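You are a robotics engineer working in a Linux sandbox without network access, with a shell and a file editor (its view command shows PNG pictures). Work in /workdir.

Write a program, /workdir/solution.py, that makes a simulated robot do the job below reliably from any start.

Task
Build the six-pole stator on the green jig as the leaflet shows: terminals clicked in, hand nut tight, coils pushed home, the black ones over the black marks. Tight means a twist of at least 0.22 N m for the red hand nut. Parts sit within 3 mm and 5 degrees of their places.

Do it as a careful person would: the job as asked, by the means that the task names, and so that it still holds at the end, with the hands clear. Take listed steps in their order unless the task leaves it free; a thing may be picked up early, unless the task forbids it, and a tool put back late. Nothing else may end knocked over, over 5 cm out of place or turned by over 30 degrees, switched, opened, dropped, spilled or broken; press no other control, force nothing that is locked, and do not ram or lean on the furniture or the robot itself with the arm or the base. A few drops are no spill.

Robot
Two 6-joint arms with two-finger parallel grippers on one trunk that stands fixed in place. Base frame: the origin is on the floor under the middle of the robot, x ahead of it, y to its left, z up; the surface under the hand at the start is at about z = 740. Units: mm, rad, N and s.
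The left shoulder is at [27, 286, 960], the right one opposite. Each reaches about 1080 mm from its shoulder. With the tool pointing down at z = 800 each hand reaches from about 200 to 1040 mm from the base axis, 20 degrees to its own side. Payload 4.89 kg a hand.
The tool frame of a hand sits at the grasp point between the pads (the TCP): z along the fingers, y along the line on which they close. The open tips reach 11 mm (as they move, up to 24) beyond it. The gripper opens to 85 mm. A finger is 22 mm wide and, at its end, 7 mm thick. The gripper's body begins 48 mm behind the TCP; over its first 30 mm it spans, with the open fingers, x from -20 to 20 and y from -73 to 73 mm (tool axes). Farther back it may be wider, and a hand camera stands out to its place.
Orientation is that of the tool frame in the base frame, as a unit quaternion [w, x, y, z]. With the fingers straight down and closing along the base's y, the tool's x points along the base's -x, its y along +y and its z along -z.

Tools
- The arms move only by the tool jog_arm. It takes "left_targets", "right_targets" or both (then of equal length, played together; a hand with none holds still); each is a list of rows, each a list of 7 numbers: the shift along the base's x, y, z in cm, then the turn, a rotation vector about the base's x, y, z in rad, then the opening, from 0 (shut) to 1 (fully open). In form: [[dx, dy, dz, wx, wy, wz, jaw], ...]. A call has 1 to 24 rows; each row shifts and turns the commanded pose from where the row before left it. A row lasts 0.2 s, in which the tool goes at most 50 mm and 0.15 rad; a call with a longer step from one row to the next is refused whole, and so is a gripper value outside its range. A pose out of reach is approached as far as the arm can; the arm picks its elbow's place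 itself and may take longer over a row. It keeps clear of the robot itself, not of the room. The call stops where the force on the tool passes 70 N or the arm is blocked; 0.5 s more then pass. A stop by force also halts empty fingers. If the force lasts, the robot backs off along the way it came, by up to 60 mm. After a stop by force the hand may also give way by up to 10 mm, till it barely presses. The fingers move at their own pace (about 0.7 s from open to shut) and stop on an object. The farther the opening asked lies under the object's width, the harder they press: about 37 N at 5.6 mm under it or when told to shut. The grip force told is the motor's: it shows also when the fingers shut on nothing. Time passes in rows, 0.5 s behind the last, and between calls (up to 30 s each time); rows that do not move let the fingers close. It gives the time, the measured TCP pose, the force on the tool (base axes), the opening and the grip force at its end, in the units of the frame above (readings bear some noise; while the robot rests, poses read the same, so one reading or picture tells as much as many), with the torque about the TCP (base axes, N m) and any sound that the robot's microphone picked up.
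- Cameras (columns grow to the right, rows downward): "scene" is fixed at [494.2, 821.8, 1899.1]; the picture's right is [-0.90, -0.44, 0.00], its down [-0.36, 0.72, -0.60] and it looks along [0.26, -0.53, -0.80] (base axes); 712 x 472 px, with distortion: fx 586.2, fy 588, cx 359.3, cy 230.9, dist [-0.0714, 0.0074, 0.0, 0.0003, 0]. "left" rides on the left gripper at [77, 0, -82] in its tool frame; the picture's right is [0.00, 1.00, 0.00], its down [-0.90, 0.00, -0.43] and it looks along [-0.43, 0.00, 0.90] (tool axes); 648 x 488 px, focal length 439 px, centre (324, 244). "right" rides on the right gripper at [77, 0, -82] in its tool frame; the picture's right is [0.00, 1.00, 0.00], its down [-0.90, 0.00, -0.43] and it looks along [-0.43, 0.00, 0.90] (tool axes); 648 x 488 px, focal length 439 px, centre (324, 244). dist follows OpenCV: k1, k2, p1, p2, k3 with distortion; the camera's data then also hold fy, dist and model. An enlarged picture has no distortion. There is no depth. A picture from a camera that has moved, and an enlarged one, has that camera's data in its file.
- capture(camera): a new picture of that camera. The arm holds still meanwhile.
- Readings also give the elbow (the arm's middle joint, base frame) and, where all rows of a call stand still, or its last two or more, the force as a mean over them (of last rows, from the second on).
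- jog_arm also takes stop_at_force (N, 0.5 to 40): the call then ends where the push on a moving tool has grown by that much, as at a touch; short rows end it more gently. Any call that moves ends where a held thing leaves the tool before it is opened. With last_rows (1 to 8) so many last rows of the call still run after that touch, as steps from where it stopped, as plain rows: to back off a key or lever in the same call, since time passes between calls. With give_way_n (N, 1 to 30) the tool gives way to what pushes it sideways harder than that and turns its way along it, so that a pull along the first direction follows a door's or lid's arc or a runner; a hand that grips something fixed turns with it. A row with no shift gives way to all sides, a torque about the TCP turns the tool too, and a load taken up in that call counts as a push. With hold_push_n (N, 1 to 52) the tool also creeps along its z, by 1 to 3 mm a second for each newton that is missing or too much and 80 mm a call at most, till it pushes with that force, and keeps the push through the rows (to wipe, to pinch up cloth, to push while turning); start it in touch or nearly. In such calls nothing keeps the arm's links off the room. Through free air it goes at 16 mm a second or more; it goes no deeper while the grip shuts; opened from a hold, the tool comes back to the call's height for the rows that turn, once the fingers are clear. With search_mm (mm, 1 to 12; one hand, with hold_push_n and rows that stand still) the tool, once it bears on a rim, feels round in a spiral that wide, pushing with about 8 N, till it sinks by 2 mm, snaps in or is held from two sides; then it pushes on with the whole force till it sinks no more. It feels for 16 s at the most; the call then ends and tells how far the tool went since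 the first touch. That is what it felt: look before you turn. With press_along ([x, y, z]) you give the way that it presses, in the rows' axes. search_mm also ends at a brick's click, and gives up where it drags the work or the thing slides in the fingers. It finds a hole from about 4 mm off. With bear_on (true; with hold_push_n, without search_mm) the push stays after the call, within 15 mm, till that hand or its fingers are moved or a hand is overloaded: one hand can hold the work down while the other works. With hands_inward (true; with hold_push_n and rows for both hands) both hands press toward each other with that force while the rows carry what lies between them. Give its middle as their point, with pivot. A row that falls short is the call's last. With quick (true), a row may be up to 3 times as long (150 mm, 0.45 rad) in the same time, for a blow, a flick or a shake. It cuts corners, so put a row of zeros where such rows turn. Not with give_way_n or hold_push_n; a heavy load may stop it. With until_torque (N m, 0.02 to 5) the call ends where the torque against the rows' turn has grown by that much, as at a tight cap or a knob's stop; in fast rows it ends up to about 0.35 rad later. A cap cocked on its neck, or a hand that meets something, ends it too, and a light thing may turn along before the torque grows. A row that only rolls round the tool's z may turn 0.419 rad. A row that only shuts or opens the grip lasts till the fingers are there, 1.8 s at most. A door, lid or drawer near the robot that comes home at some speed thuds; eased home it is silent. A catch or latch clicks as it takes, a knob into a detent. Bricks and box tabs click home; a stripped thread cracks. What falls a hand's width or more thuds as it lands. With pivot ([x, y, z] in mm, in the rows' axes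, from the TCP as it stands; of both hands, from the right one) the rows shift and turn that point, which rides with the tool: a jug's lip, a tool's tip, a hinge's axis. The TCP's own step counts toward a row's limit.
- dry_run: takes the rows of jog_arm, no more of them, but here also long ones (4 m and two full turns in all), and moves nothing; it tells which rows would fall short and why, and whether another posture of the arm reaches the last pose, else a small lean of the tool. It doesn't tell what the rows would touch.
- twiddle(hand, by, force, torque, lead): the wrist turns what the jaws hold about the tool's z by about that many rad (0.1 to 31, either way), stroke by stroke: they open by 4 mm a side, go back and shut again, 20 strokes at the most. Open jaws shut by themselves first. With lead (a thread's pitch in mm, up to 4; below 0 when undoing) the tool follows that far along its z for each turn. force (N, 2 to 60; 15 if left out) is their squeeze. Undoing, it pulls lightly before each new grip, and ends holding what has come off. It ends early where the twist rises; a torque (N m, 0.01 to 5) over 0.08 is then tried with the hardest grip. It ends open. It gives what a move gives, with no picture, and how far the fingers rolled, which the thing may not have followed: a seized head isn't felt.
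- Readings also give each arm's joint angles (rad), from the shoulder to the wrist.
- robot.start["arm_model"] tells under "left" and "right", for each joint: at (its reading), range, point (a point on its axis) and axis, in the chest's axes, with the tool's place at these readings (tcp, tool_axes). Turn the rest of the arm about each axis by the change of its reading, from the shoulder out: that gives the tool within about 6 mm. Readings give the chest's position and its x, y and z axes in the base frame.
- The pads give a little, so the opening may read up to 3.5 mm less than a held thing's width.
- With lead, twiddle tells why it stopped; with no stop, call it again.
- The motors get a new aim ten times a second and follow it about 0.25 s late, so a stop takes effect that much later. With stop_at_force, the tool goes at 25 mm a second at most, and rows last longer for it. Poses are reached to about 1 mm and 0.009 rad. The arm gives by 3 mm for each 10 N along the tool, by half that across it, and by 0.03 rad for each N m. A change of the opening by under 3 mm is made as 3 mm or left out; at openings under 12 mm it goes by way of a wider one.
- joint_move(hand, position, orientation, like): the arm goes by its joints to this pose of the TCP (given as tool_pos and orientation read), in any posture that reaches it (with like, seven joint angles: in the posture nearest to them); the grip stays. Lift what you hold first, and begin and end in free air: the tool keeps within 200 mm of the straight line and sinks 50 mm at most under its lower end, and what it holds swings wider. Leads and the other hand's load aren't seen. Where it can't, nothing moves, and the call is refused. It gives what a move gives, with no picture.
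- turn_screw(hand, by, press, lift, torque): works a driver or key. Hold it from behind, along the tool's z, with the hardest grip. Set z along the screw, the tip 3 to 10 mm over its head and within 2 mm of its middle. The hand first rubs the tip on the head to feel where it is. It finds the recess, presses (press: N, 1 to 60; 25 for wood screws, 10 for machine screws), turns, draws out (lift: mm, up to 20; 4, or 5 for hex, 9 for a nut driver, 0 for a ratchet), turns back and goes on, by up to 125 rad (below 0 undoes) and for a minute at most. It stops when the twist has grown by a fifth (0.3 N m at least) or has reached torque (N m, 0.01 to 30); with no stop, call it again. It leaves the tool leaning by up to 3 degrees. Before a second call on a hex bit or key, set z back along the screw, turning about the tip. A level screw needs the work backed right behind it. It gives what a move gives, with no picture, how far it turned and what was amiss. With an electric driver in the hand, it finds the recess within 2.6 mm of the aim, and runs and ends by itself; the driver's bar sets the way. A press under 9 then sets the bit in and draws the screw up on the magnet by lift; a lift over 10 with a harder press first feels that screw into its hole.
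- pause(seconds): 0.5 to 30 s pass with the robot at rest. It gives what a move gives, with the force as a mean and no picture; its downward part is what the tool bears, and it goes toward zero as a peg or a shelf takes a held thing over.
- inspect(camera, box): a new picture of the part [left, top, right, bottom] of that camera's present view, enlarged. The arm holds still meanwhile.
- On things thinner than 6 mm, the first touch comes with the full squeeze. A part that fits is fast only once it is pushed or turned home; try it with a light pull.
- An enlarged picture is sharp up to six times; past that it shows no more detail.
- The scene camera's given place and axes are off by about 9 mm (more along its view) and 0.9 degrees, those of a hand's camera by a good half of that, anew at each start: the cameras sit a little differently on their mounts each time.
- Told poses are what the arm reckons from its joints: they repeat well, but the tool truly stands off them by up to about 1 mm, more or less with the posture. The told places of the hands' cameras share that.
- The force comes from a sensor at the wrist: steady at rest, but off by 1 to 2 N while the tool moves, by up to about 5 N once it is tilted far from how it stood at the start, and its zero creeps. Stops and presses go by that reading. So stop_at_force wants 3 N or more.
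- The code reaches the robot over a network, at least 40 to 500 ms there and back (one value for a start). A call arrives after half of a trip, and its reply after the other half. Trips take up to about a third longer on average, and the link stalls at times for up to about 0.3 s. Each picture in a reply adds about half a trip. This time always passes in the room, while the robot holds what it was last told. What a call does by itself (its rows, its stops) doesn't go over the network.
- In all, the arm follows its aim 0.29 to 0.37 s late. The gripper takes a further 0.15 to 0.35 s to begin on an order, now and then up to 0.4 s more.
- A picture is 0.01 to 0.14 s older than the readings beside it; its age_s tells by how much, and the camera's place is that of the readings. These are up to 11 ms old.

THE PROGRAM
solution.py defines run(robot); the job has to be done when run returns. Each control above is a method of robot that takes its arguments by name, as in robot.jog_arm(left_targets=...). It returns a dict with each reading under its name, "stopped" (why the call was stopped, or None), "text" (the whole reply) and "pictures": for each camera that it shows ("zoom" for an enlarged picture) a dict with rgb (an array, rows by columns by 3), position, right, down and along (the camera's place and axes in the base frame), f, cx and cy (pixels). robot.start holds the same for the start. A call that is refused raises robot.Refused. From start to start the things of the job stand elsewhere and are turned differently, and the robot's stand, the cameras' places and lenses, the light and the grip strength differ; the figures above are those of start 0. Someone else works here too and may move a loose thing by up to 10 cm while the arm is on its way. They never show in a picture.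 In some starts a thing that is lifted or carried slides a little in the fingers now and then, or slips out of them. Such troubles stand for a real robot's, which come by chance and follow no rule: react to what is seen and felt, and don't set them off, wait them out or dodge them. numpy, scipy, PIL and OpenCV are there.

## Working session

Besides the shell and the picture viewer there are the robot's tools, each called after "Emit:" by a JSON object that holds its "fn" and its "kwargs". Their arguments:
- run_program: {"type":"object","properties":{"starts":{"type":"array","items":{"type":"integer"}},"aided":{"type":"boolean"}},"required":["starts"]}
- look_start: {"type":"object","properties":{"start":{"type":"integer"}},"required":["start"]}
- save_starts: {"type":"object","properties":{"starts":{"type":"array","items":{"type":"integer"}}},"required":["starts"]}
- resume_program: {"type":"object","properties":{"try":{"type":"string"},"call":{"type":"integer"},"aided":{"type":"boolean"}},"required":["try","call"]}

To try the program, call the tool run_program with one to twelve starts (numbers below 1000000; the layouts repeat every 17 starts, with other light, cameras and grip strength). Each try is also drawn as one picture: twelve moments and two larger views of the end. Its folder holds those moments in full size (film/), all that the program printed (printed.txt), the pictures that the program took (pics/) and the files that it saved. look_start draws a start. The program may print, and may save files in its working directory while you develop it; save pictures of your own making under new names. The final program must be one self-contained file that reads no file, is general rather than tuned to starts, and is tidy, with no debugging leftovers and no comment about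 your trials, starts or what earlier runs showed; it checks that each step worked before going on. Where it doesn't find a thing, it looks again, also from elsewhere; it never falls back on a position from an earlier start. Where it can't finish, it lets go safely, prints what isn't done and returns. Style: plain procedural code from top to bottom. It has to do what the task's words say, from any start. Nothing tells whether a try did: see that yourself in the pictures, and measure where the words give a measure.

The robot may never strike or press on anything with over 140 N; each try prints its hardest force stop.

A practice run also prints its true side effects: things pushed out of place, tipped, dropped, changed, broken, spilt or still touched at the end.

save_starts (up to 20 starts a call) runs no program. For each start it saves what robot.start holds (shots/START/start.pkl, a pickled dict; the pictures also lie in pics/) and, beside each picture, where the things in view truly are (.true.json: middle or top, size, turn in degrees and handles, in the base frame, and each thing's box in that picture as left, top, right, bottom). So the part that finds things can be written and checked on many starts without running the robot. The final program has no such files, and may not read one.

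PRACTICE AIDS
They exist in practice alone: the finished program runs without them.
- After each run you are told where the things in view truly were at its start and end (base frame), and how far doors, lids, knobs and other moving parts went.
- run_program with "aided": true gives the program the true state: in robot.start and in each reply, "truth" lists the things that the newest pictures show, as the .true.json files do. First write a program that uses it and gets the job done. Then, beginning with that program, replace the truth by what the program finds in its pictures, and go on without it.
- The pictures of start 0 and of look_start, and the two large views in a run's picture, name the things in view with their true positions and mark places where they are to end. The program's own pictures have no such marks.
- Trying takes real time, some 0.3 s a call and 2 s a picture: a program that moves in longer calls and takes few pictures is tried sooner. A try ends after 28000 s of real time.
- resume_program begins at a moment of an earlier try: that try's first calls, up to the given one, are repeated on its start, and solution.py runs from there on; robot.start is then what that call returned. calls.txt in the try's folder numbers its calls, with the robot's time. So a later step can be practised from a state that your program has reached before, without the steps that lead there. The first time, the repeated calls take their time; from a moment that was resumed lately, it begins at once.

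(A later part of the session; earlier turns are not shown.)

View /tmp/scenes0.png

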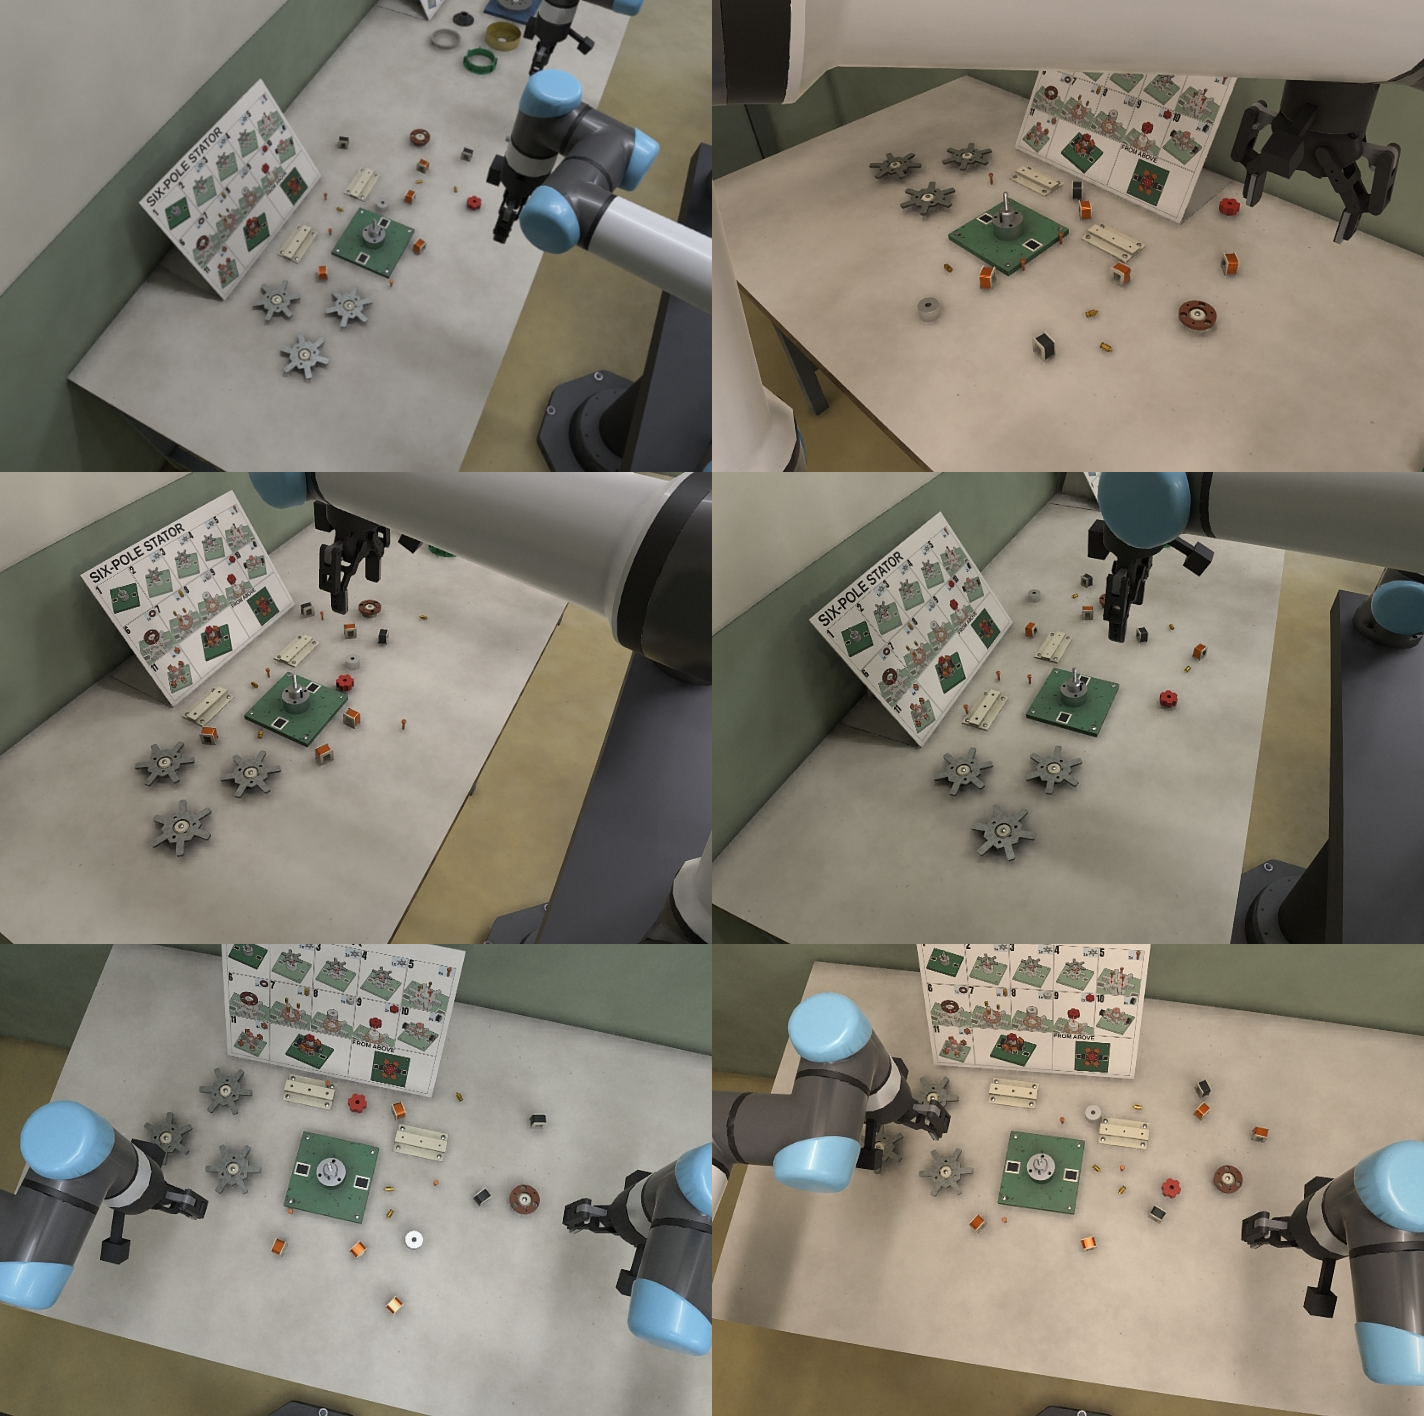

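```bash
mkdir -p /workdir/dev && cd /workdir && cat > dev/base.py <<'E'
import numpy as np, cv2, math, json, pickle
from scipy.spatial.transform import Rotation as Rot
from PIL import Image

def quat_R(q):
    return Rot.from_quat([q[1],q[2],q[3],q[0]]).as_matrix()
def R_quat(R):
    x,y,z,w=Rot.from_matrix(R).as_quat(); return [float(w),float(x),float(y),float(z)]
DOWN=np.diag([-1.,1.,-1.])
def Rz(a): return Rot.from_rotvec([0,0,a]).as_matrix()
def Ry(a): return Rot.from_rotvec([0,a,0]).as_matrix()
def Rx(a): return Rot.from_rotvec([a,0,0]).as_matrix()
S={}
def init(robot):
    S['robot']=robot; S['r']=robot.start
    for h in ('left','right'):
        S[h]=dict(p=np.array(robot.start[h+'_tool_pos'],float),R=quat_R(robot.start[h+'_orientation']),j=min(1,robot.start[h+'_opening']/85))
def move(h,p=None,R=None,j=None,step=45,astep=0.14,**kw):
    c=S[h]; p=c['p'] if p is None else np.array(p,float); R=c['R'] if R is None else R; j=c['j'] if j is None else j
    d=p-c['p']; w=Rot.from_matrix(R@c['R'].T).as_rotvec()
    n=max(1,int(np.ceil(max(np.linalg.norm(d)/step,np.linalg.norm(w)/astep))))
    rows=[[*(d/n/10),*(w/n),j] for _ in range(n)]
    rows=[[float(x) for x in r] for r in rows]
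    for i in range(0,n,24):
        r=S['robot'].jog_arm(**{h+'_targets':rows[i:i+24]},**kw)
    c.update(p=p,R=R,j=j); S['r']=r
    return r
def save(pic,name):
    Image.fromarray(pic['rgb']).save(name+'.png')
    pickle.dump({k:v for k,v in pic.items() if k!='rgb'},open(name+'.pkl','wb'))
E
cat > dev/e1.py <<'E'
def run(robot):
    init(robot)
    r=move('left',[860,110,1060],Ry(-0.35)@DOWN)
    print(r['text']); print(r.keys()); print(r['pictures'].keys())
    r=robot.capture(camera='left'); print(r['text'])
    for i in range(3):
        for j in range(3):
            r=robot.inspect(camera='left',box=[60+i*176,40+j*132,60+i*176+176,40+j*132+132])
    print(r['text'],{k:(v.shape if k=='rgb' else v) for k,v in r['pictures']['zoom'].items()})
E
cat dev/base.py dev/e1.py > solution.py
```

```text
(no output)
```

Emit:
{"fn": "run_program", "kwargs": {"starts": [0], "aided": true}}

```text
start 0: the program ran to its end; ended at 7 s after 11 calls; force stops 0; side effects: none; picture: runs/002_start0/film.png
truly, at the start (base frame, mm): lamination pack middle [790.0, 285.0, 756.0], turned -78.0 degrees; lamination pack middle [820.0, 430.0, 756.0], turned -110.0 degrees; lamination pack middle [940.0, 345.0, 756.0], turned -82.0 degrees; copper rivet middle [923.0, 127.0, 752.0], turned 12.0 degrees; copper rivet middle [985.0, 36.0, 752.0], turned 134.0 degrees; copper rivet middle [732.0, 189.0, 752.0], turned 177.0 degrees; copper coil middle [795.0, -59.0, 754.0], turned -180.0 degrees; copper coil middle [715.0, 68.0, 754.0], turned 167.0 degrees; black coil middle [718.0, -260.0, 754.0], turned -88.0 degrees; copper coil middle [884.0, 235.0, 754.0], turned -149.0 degrees; copper coil middle [807.0, -168.0, 754.0], turned 84.0 degrees; black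 coil middle [1032.0, -149.0, 754.0], turned 109.0 degrees; terminal plate middle [855.0, -260.0, 757.0], turned -75.0 degrees; clamp collar middle [847.0, -7.0, 750.0], turned 55.0 degrees; brass terminal middle [705.0, -144.0, 744.0], turned -64.0 degrees; brass terminal middle [799.0, -121.0, 744.0], turned 44.0 degrees
truly, at the end (base frame, mm): lamination pack middle [790.0, 285.0, 756.0], turned -78.0 degrees; lamination pack middle [820.0, 430.0, 756.0], turned -110.0 degrees; lamination pack middle [940.0, 345.0, 756.0], turned -82.0 degrees; copper rivet middle [923.0, 127.0, 752.0], turned 12.0 degrees; copper rivet middle [985.0, 36.0, 752.0], turned 134.0 degrees; copper rivet middle [732.0, 189.0, 752.0], turned 177.0 degrees; copper coil middle [795.0, -59.0, 754.0], turned -180.0 degrees; copper coil middle [715.0, 68.0, 754.0], turned 167.0 degrees; black coil middle [718.0, -260.0, 754.0], turned -88.0 degrees; copper coil middle [884.0, 235.0, 754.0], turned -149.0 degrees; copper coil middle [807.0, -168.0, 754.0], turned 84.0 degrees; black coil middle [1032.0, -149.0, 754.0], turned 109.0 degrees; terminal plate middle [855.0, -260.0, 757.0], turned -75.0 degrees; clamp collar middle [847.0, -7.0, 750.0], turned 55.0 degrees; brass terminal middle [705.0, -144.0, 744.0], turned -64.0 degrees; brass terminal middle [799.0, -121.0, 744.0], turned 44.0 degrees
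time_s: 2.5
left_tool_pos: [859.3, 109.5, 1060.7]
left_orientation: [0.174, -0.001, 0.985, -0.001]
left_contact_force: [-0.7, 1.3, -0.4]
left_wrist_torque: [-0.19, -0.12, -0.05]
left_opening: 85.2
left_gripper_force: 0.0
left_joint angles: [0.236, 0.731, 0.0, 0.895, 1.967, 1.649, 0.225]
left_elbow: [334.0, 347.0, 1275.9]
right_tool_pos: [609.1, -329.9, 1025.4]
right_orientation: [0.0, 0.0, 1.0, 0.0]
right_contact_force: [0.1, -0.3, 0.0]
right_wrist_torque: [0.07, 0.05, -0.02]
right_opening: 85.2
right_gripper_force: 0.0
right_joint angles: [-0.08, 0.154, 0.0, 1.71, 1.864, 1.571, -0.08]
right_elbow: [124.9, -417.9, 1380.0]
left joints allow a turn about the tool's z of: [3.142, -2.793]
chest position: [-0.0, -0.1, 960.1]
chest axes: [[1.0, -0.0001, 0.0003], [0.0001, 1.0, 0.0001], [-0.0003, -0.0001, 1.0]]
dict_keys(['stopped', 'text', 'time_s', 'left_tool_pos', 'left_orientation', 'left_contact_force', 'left_wrist_torque', 'left_opening', 'left_gripper_force', 'left_joint angles', 'left_elbow', 'right_tool_pos', 'right_orientation', 'right_contact_force', 'right_wrist_torque', 'right_opening', 'right_gripper_force', 'right_joint angles', 'right_elbow', "left joints allow a turn about the tool's z of", 'chest position', 'chest axes', 'truth', 'pictures'])
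dict_keys([])
taken
3.68 times; it has an f, cx and cy of its own {'position': array([ 760.3,  110.7, 1110.4]), 'right': array([-0.0033,  1.    , -0.003 ]), 'down': array([0.6988, 0.0044, 0.7153]), 'along': array([ 7.154e-01,  2.000e-04, -6.988e-01]), 'f': 1615.2, 'cx': -324.0, 'cy': -219.9, 'age_s': 0.043, 'rgb': (488, 648, 3)}
```

```bash
cd /workdir; ls runs/002_start0 runs/002_start0/*; cat runs/002_start0/calls.txt
```

```text
runs/002_start0/calls.txt
runs/002_start0/film.png
runs/002_start0/printed.txt
runs/002_start0/solution.py

runs/002_start0:
calls.txt
film
film.png
pics
printed.txt
solution.py

runs/002_start0/film:
00_0s.png
01_0s.png
02_0s.png
03_5s.png
04_5s.png
05_5s.png
06_5s.png
07_5s.png
08_5s.png
09_7s.png
10_7s.png
11_7s.png

runs/002_start0/pics:
000_left.json
000_left.png
000_right.json
000_right.png
000_scene.json
000_scene.png
002_left.json
002_left.png
003_zoom.json
003_zoom.png
004_zoom.json
004_zoom.png
005_zoom.json
005_zoom.png
006_zoom.json
006_zoom.png
007_zoom.json
007_zoom.png
008_zoom.json
008_zoom.png
010_zoom.json
010_zoom.png
011_zoom.json
011_zoom.png
012_zoom.json
012_zoom.png
1 2.5 s jog_arm
2 2.8 s capture
3 3.2 s inspect
4 3.6 s inspect
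5 4.0 s inspect
6 4.3 s inspect
7 4.7 s inspect
8 5.1 s inspect
9 5.5 s inspect
10 5.9 s inspect
11 6.3 s inspect
```

View /workdir/runs/002_start0/film.png

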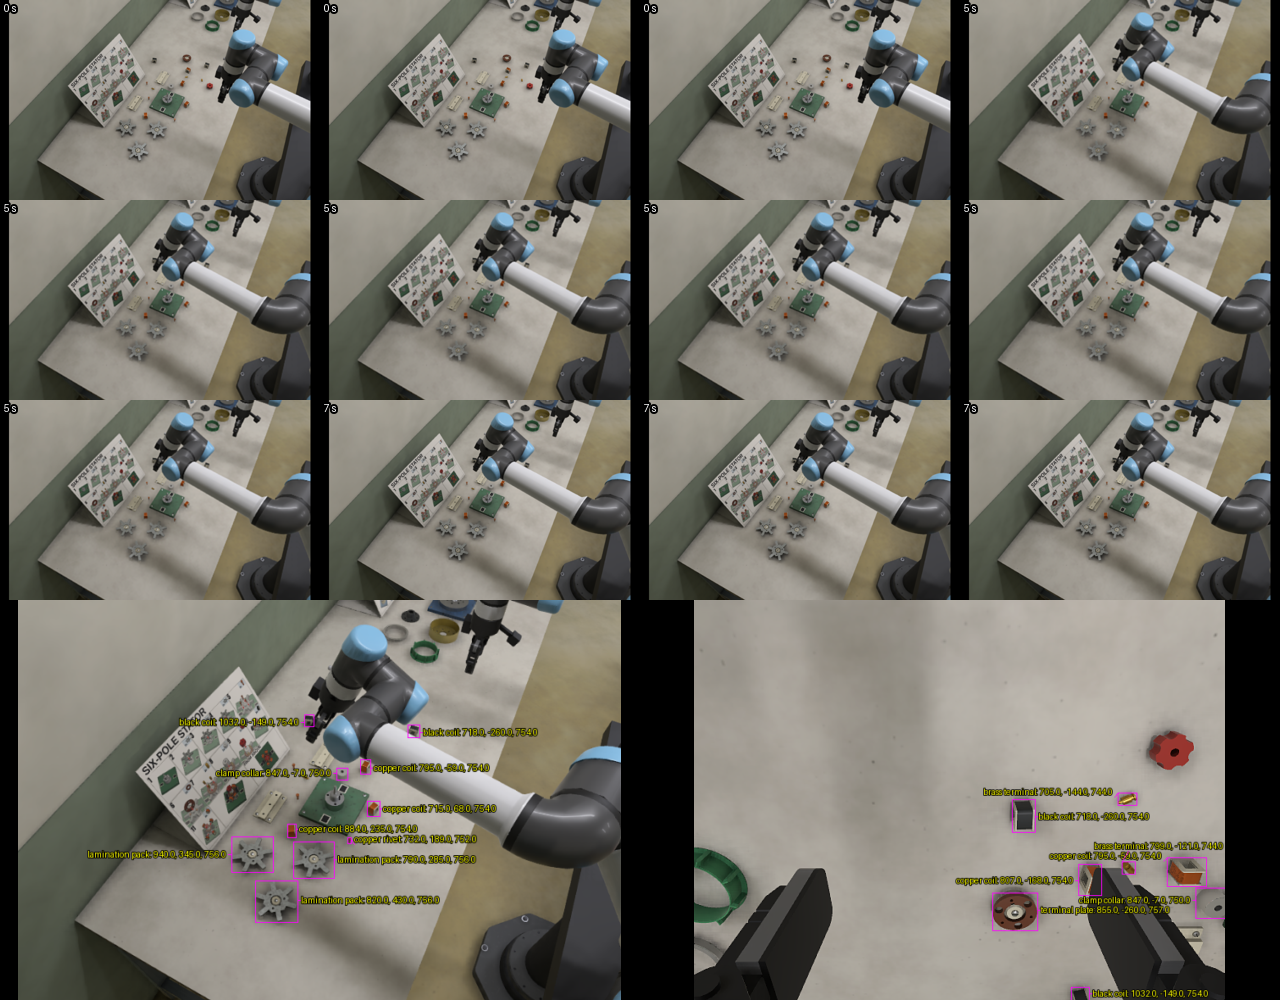

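View /workdir/runs/002_start0/pics/002_left.png

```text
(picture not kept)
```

```bash
cd /workdir; cat > dev/e1.py <<'E'
def run(robot):
    init(robot)
    r=move('left',[900,110,1100],Ry(-0.72)@DOWN)
    r=robot.capture(camera='left')
    save(r['pictures']['left'],'full')
    for i in range(4):
        for j in range(4):
            r=robot.inspect(camera='left',box=[80+i*125,20+j*85,80+i*125+140,20+j*85+105])
            save(r['pictures']['zoom'],f'z{i}{j}')
E
cat dev/base.py dev/e1.py > solution.py
```

```text
(no output)
```

Emit:
{"fn": "run_program", "kwargs": {"starts": [0], "aided": true}}

```text
start 0: the program ran to its end; ended at 15 s after 18 calls; force stops 0; side effects: none; picture: runs/003_start0/film.png
truly, at the start (base frame, mm): lamination pack middle [790.0, 285.0, 756.0], turned -78.0 degrees; lamination pack middle [820.0, 430.0, 756.0], turned -110.0 degrees; lamination pack middle [940.0, 345.0, 756.0], turned -82.0 degrees; copper rivet middle [923.0, 127.0, 752.0], turned 12.0 degrees; copper rivet middle [985.0, 36.0, 752.0], turned 134.0 degrees; copper rivet middle [732.0, 189.0, 752.0], turned 177.0 degrees; copper coil middle [795.0, -59.0, 754.0], turned -180.0 degrees; copper coil middle [715.0, 68.0, 754.0], turned 167.0 degrees; black coil middle [718.0, -260.0, 754.0], turned -88.0 degrees; copper coil middle [884.0, 235.0, 754.0], turned -149.0 degrees; copper coil middle [807.0, -168.0, 754.0], turned 84.0 degrees; black coil middle [1032.0, -149.0, 754.0], turned 109.0 degrees; terminal plate middle [855.0, -260.0, 757.0], turned -75.0 degrees; clamp collar middle [847.0, -7.0, 750.0], turned 55.0 degrees; brass terminal middle [705.0, -144.0, 744.0], turned -64.0 degrees; brass terminal middle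 [799.0, -121.0, 744.0], turned 44.0 degrees
truly, at the end (base frame, mm): lamination pack middle [790.0, 285.0, 756.0], turned -78.0 degrees; lamination pack middle [820.0, 430.0, 756.0], turned -110.0 degrees; lamination pack middle [940.0, 345.0, 756.0], turned -82.0 degrees; copper rivet middle [732.0, 189.0, 752.0], turned 177.0 degrees; copper coil middle [795.0, -59.0, 754.0], turned -180.0 degrees; copper coil middle [715.0, 68.0, 754.0], turned 167.0 degrees; black coil middle [718.0, -260.0, 754.0], turned -88.0 degrees; copper coil middle [884.0, 235.0, 754.0], turned -149.0 degrees; copper coil middle [807.0, -168.0, 754.0], turned 84.0 degrees; black coil middle [1032.0, -149.0, 754.0], turned 109.0 degrees; terminal plate middle [855.0, -260.0, 757.0], turned -75.0 degrees; clamp collar middle [847.0, -7.0, 750.0], turned 55.0 degrees; brass terminal middle [705.0, -144.0, 744.0], turned -64.0 degrees; brass terminal middle [799.0, -121.0, 744.0], turned 44.0 degrees; brass terminal middle [936.0, 50.0, 744.0], turned 0.0 degrees; red hand nut middle [645.0, -114.0, 750.0], turned 171.0 degrees
```

```bash
cd /workdir/runs/003_start0; ls; python3 - <<'E'
from PIL import Image
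import pickle, numpy as np
Image.open('full.png').rotate(180).save('/tmp/a.png')
f=pickle.load(open('full.pkl','rb'))
k=4.6
W=Image.new('RGB',(int(648*k),int(488*k)))
for i in range(4):
  for j in range(4):
    p=pickle.load(open(f'z{i}{j}.pkl','rb')); im=Image.open(f'z{i}{j}.png')
    s=k*f['f']/p['f']
    im=im.resize((round(im.width*s),round(im.height*s)),Image.LANCZOS)
    W.paste(im,(round(f['cx']*k-p['cx']*s),round(f['cy']*k-p['cy']*s)))
W=W.rotate(180); W.save('/tmp/leaf.png'); print(W.size)
E
```

```text
calls.txt
film
film.png
full.pkl
full.png
pics
printed.txt
solution.py
z00.pkl
z00.png
z01.pkl
z01.png
z02.pkl
z02.png
z03.pkl
z03.png
z10.pkl
z10.png
z11.pkl
z11.png
z12.pkl
z12.png
z13.pkl
z13.png
z20.pkl
z20.png
z21.pkl
z21.png
z22.pkl
z22.png
z23.pkl
z23.png
z30.pkl
z30.png
z31.pkl
z31.png
z32.pkl
z32.png
z33.pkl
z33.png
(2980, 2244)
```

View /tmp/a.png

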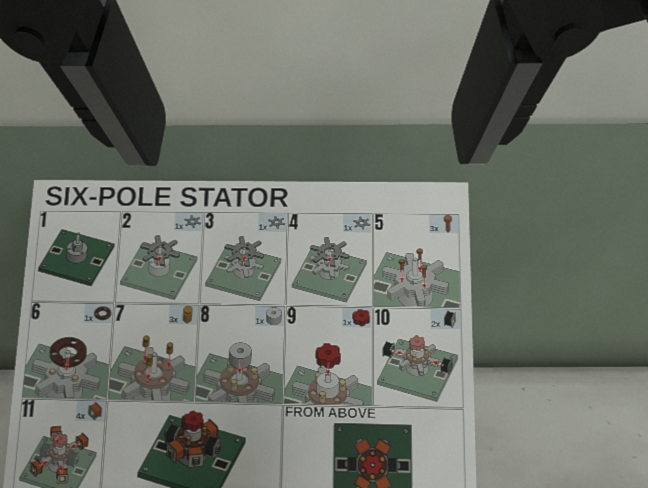

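```bash
cd /tmp; python3 - <<'E'
from PIL import Image
W=Image.open('/tmp/leaf.png')
W.crop((100,940,1350,1900)).save('/tmp/a.png')
W.crop((1280,940,2200,1900)).resize((1380,1440),Image.LANCZOS).save('/tmp/b.png')
W.crop((100,1800,2200,2244)).save('/tmp/c.png')
E
```

```text
(no output)
```

View /tmp/a.png

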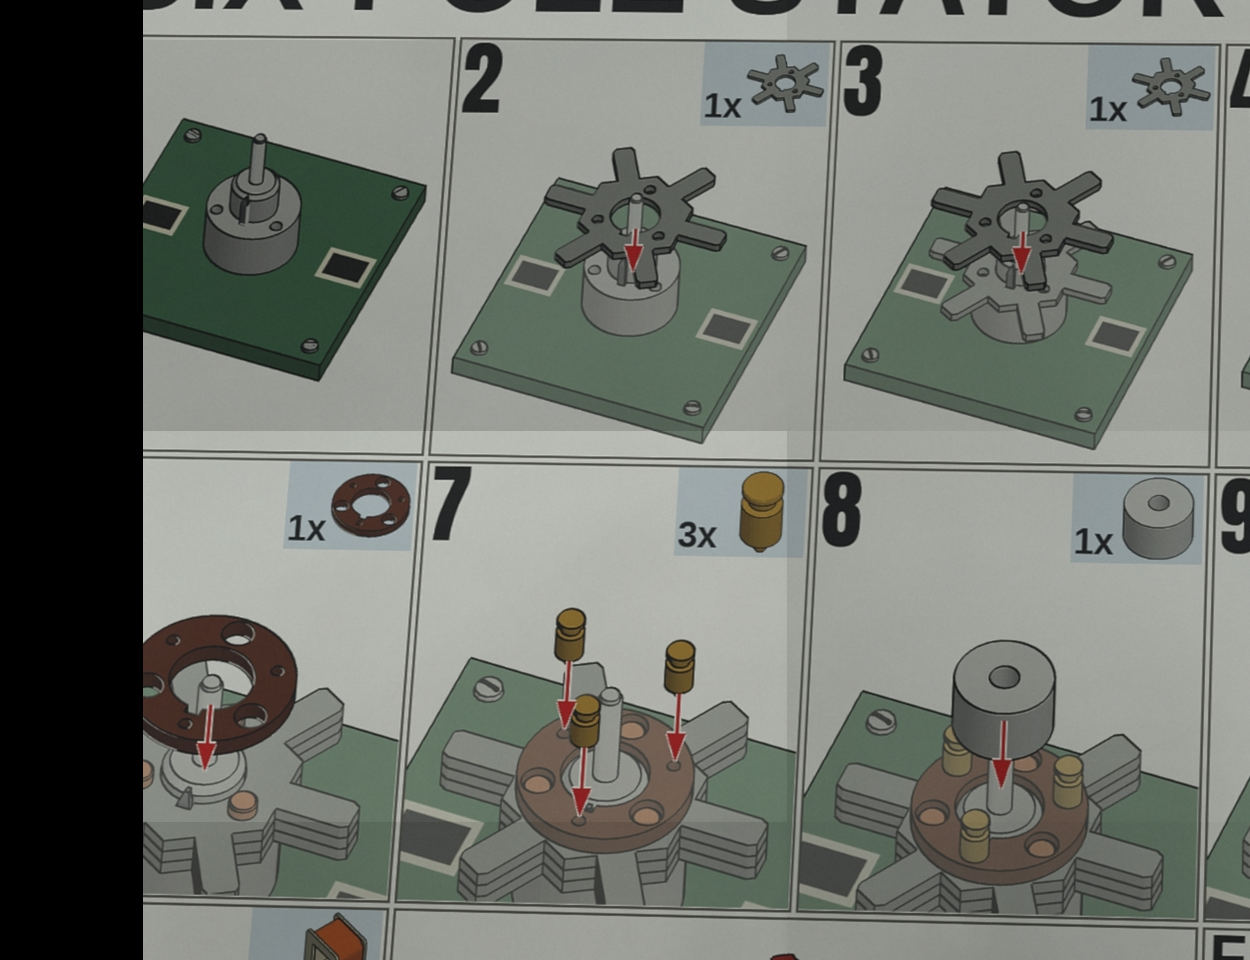

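View /tmp/b.png

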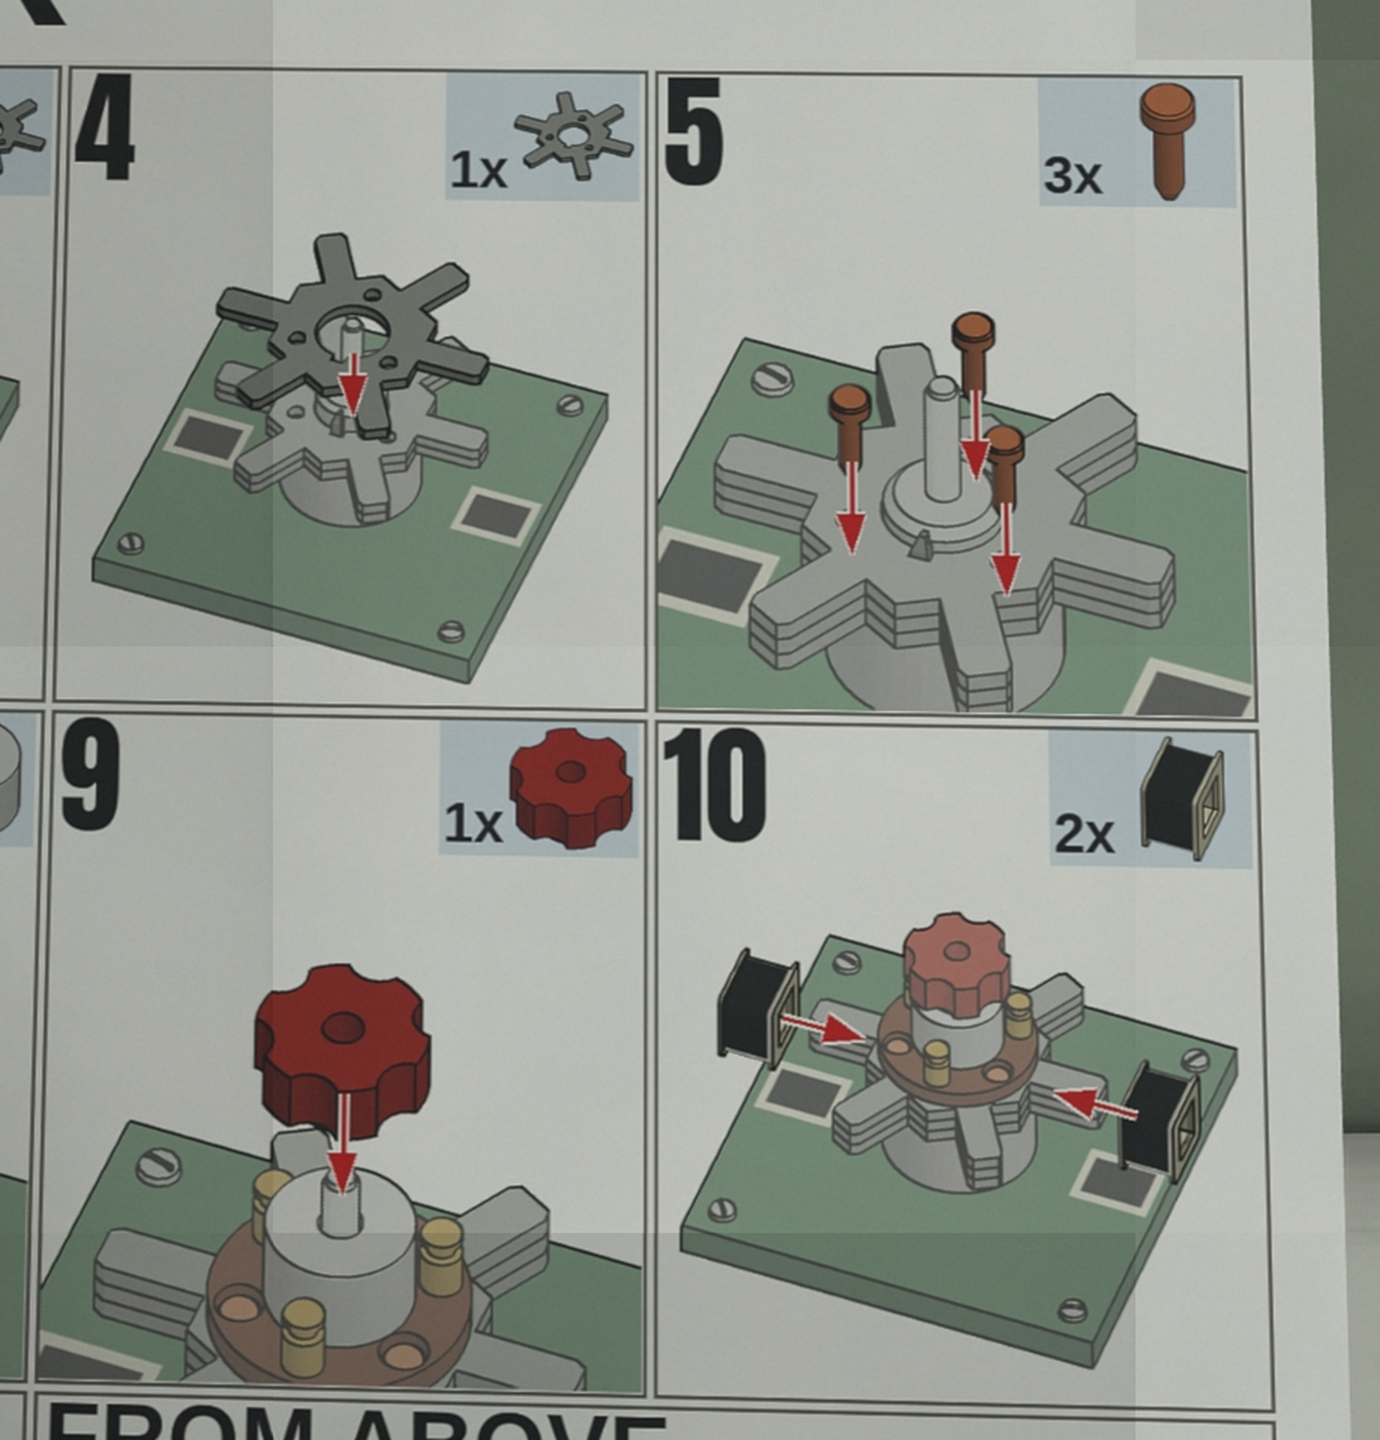

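View /tmp/c.png

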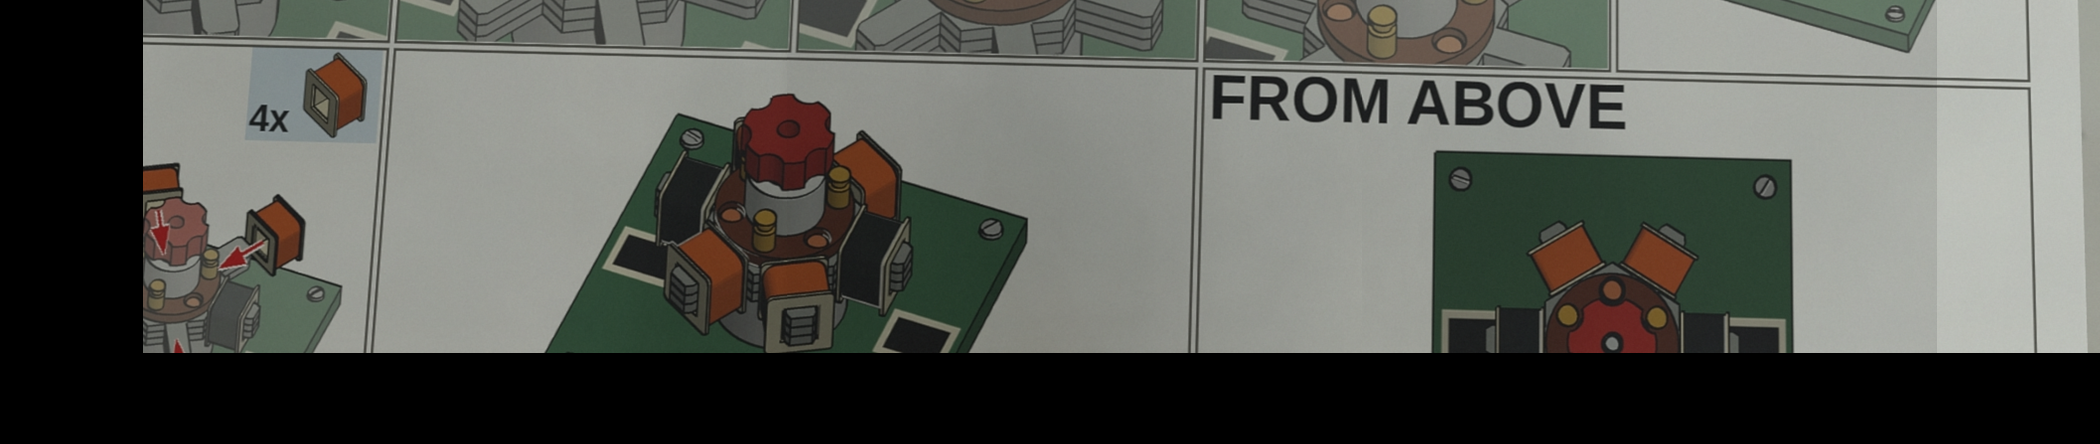

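```bash
cd /workdir; cat >> dev/base.py <<'E'
CAMP=np.array([77.,0,-82]); CAMA=np.array([-0.431,0,0.9023])
def proj(pic,P):
    d=np.asarray(P,float)-pic['position']
    z=d@pic['along']
    return np.stack([pic['cx']+pic['f']*(d@pic['right'])/z,pic['cy']+pic['f']*(d@pic['down'])/z],-1)
def look(h,P,dist,az=0.,tilt=0.,j=None):
    # camera axis through P; tilt = angle of the camera axis from vertical
    R=Rz(az)@Ry(0.4456-tilt)@DOWN
    cam=np.array(P,float)-dist*(R@CAMA)
    return move(h,cam-R@CAMP,R,j)
def zoom(h,P,half,name):
    r=S['r']; R=quat_R(r[h+'_orientation']); c=np.array(r[h+'_tool_pos'])+R@CAMP
    pic=dict(position=c,along=R@CAMA,right=R@np.array([0,1.,0]),down=R@np.array([-0.9023,0,-0.431]),f=439,cx=324,cy=244)
    u,v=proj(pic,P); z=(np.array(P)-c)@pic['along']; w=max(54,half*439/z)
    u=np.clip(u,w,648-w); v=np.clip(v,w*.753,488-w*.753)
    r=S['robot'].inspect(camera=h,box=[float(u-w),float(v-w*.753),float(u+w),float(v+w*.753)])
    save(r['pictures']['zoom'],name)
    return r
E
cat > dev/e1.py <<'E'
def run(robot):
    init(robot)
    J=[810,100,790]
    def shot(h,P,dist,az,tilt,half,name):
        look(h,P,dist,az,tilt); robot.pause(seconds=0.5); zoom(h,P,half,name)
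    shot('left',J,260,0,0,110,'jig_top'); zoom('left',J,40,'jig_top2')
    shot('left',J,230,0,0.9,70,'jig_s0')
    shot('left',J,230,-1.2,0.9,70,'jig_s1')
    shot('left',J,230,-1.2,1.3,70,'jig_s2')
    shot('left',[790,285,758],220,0,0,75,'pack_top'); zoom('left',[790,285,758],35,'pack_top2')
    shot('left',[790,285,758],220,0,1.0,60,'pack_s')
    shot('left',[732,189,752],220,0,1.0,20,'rivet_s')
    shot('left',[1000,165,752],220,0,0.4,50,'rack')
    move('left',[535,300,1090],DOWN)
    shot('right',[855,-260,758],200,0,0,45,'plate_top')
    shot('right',[855,-260,758],220,0,1.0,45,'plate_s')
    shot('right',[705,-144,744],200,0,0,20,'term_top')
    shot('right',[645,-114,750],200,0,0,30,'nut_top')
    shot('right',[645,-114,750],220,0,0.8,30,'nut_s')
    shot('right',[795,-59,754],200,0,0,25,'coil_top')
    shot('right',[795,-59,754],220,0,1.1,25,'coil_s')
    shot('right',[807,-168,754],220,0,1.1,25,'coil_s2')
    shot('right',[847,-7,750],220,0,0.6,25,'collar_s')
    shot('right',[945,-45,750],220,0,0.6,50,'rack2')
E
cat dev/base.py dev/e1.py > solution.py
cat > dev/mont.py <<'E'
import sys
from PIL import Image, ImageDraw
def mont(files,out='/tmp/a.png',cols=2,scale=1.0):
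    ims=[Image.open(f).convert('RGB') for f in files]
    ims=[im.resize((int(im.width*scale),int(im.height*scale)),Image.LANCZOS) if scale!=1 else im for im in ims]
    w=max(i.width for i in ims);h=max(i.height for i in ims)
    W=Image.new('RGB',(w*cols,h*((len(ims)+cols-1)//cols)))
    for i,(im,f) in enumerate(zip(ims,files)):
        ImageDraw.Draw(im).text((3,3),'/'.join(f.split('/')[-2:]),fill=(255,0,255))
        W.paste(im,((i%cols)*w,(i//cols)*h))
    W.save(out)
if __name__=='__main__':
    mont(sys.argv[4:],sys.argv[1],int(sys.argv[2]),float(sys.argv[3]))
E
```

```text
(no output)
```

Emit:
{"fn": "run_program", "kwargs": {"starts": [0], "aided": true}}

```text
start 0: the program ran to its end; ended at 82 s after 57 calls; force stops 0; side effects: none; picture: runs/004_start0/film.png
truly, at the start (base frame, mm): lamination pack middle [790.0, 285.0, 756.0], turned -78.0 degrees; lamination pack middle [820.0, 430.0, 756.0], turned -110.0 degrees; lamination pack middle [940.0, 345.0, 756.0], turned -82.0 degrees; copper rivet middle [923.0, 127.0, 752.0], turned 12.0 degrees; copper rivet middle [985.0, 36.0, 752.0], turned 134.0 degrees; copper rivet middle [732.0, 189.0, 752.0], turned 177.0 degrees; copper coil middle [795.0, -59.0, 754.0], turned -180.0 degrees; copper coil middle [715.0, 68.0, 754.0], turned 167.0 degrees; black coil middle [718.0, -260.0, 754.0], turned -88.0 degrees; copper coil middle [884.0, 235.0, 754.0], turned -149.0 degrees; copper coil middle [807.0, -168.0, 754.0], turned 84.0 degrees; black coil middle [1032.0, -149.0, 754.0], turned 109.0 degrees; terminal plate middle [855.0, -260.0, 757.0], turned -75.0 degrees; clamp collar middle [847.0, -7.0, 750.0], turned 55.0 degrees; brass terminal middle [705.0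, -144.0, 744.0], turned -64.0 degrees; brass terminal middle [799.0, -121.0, 744.0], turned 44.0 degrees
truly, at the end (base frame, mm): lamination pack middle [790.0, 285.0, 756.0], turned -78.0 degrees; lamination pack middle [820.0, 430.0, 756.0], turned -110.0 degrees; lamination pack middle [940.0, 345.0, 756.0], turned -82.0 degrees; copper rivet middle [923.0, 127.0, 752.0], turned 12.0 degrees; copper rivet middle [985.0, 36.0, 752.0], turned 134.0 degrees; copper rivet middle [732.0, 189.0, 752.0], turned 177.0 degrees; copper coil middle [795.0, -59.0, 754.0], turned -180.0 degrees; copper coil middle [715.0, 68.0, 754.0], turned 167.0 degrees; black coil middle [718.0, -260.0, 754.0], turned -88.0 degrees; copper coil middle [884.0, 235.0, 754.0], turned -149.0 degrees; copper coil middle [807.0, -168.0, 754.0], turned 84.0 degrees; black coil middle [1032.0, -149.0, 754.0], turned 109.0 degrees; terminal plate middle [855.0, -260.0, 757.0], turned -75.0 degrees; clamp collar middle [847.0, -7.0, 750.0], turned 55.0 degrees; brass terminal middle [705.0, -144.0, 744.0], turned -64.0 degrees; brass terminal middle [799.0, -121.0, 744.0], turned 44.0 degrees
```

```bash
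cd /workdir/runs/004_start0; python3 ../../dev/mont.py /tmp/a.png 2 1 jig_top.png jig_top2.png jig_s0.png jig_s1.png jig_s2.png pack_s.png;  python3 ../../dev/mont.py /tmp/b.png 2 1 pack_top.png pack_top2.png plate_top.png plate_s.png rivet_s.png term_top.png; python3 ../../dev/mont.py /tmp/c.png 3 0.75 nut_top.png nut_s.png coil_top.png coil_s.png coil_s2.png collar_s.png rack.png rack2.png
```

```text
(no output)
```

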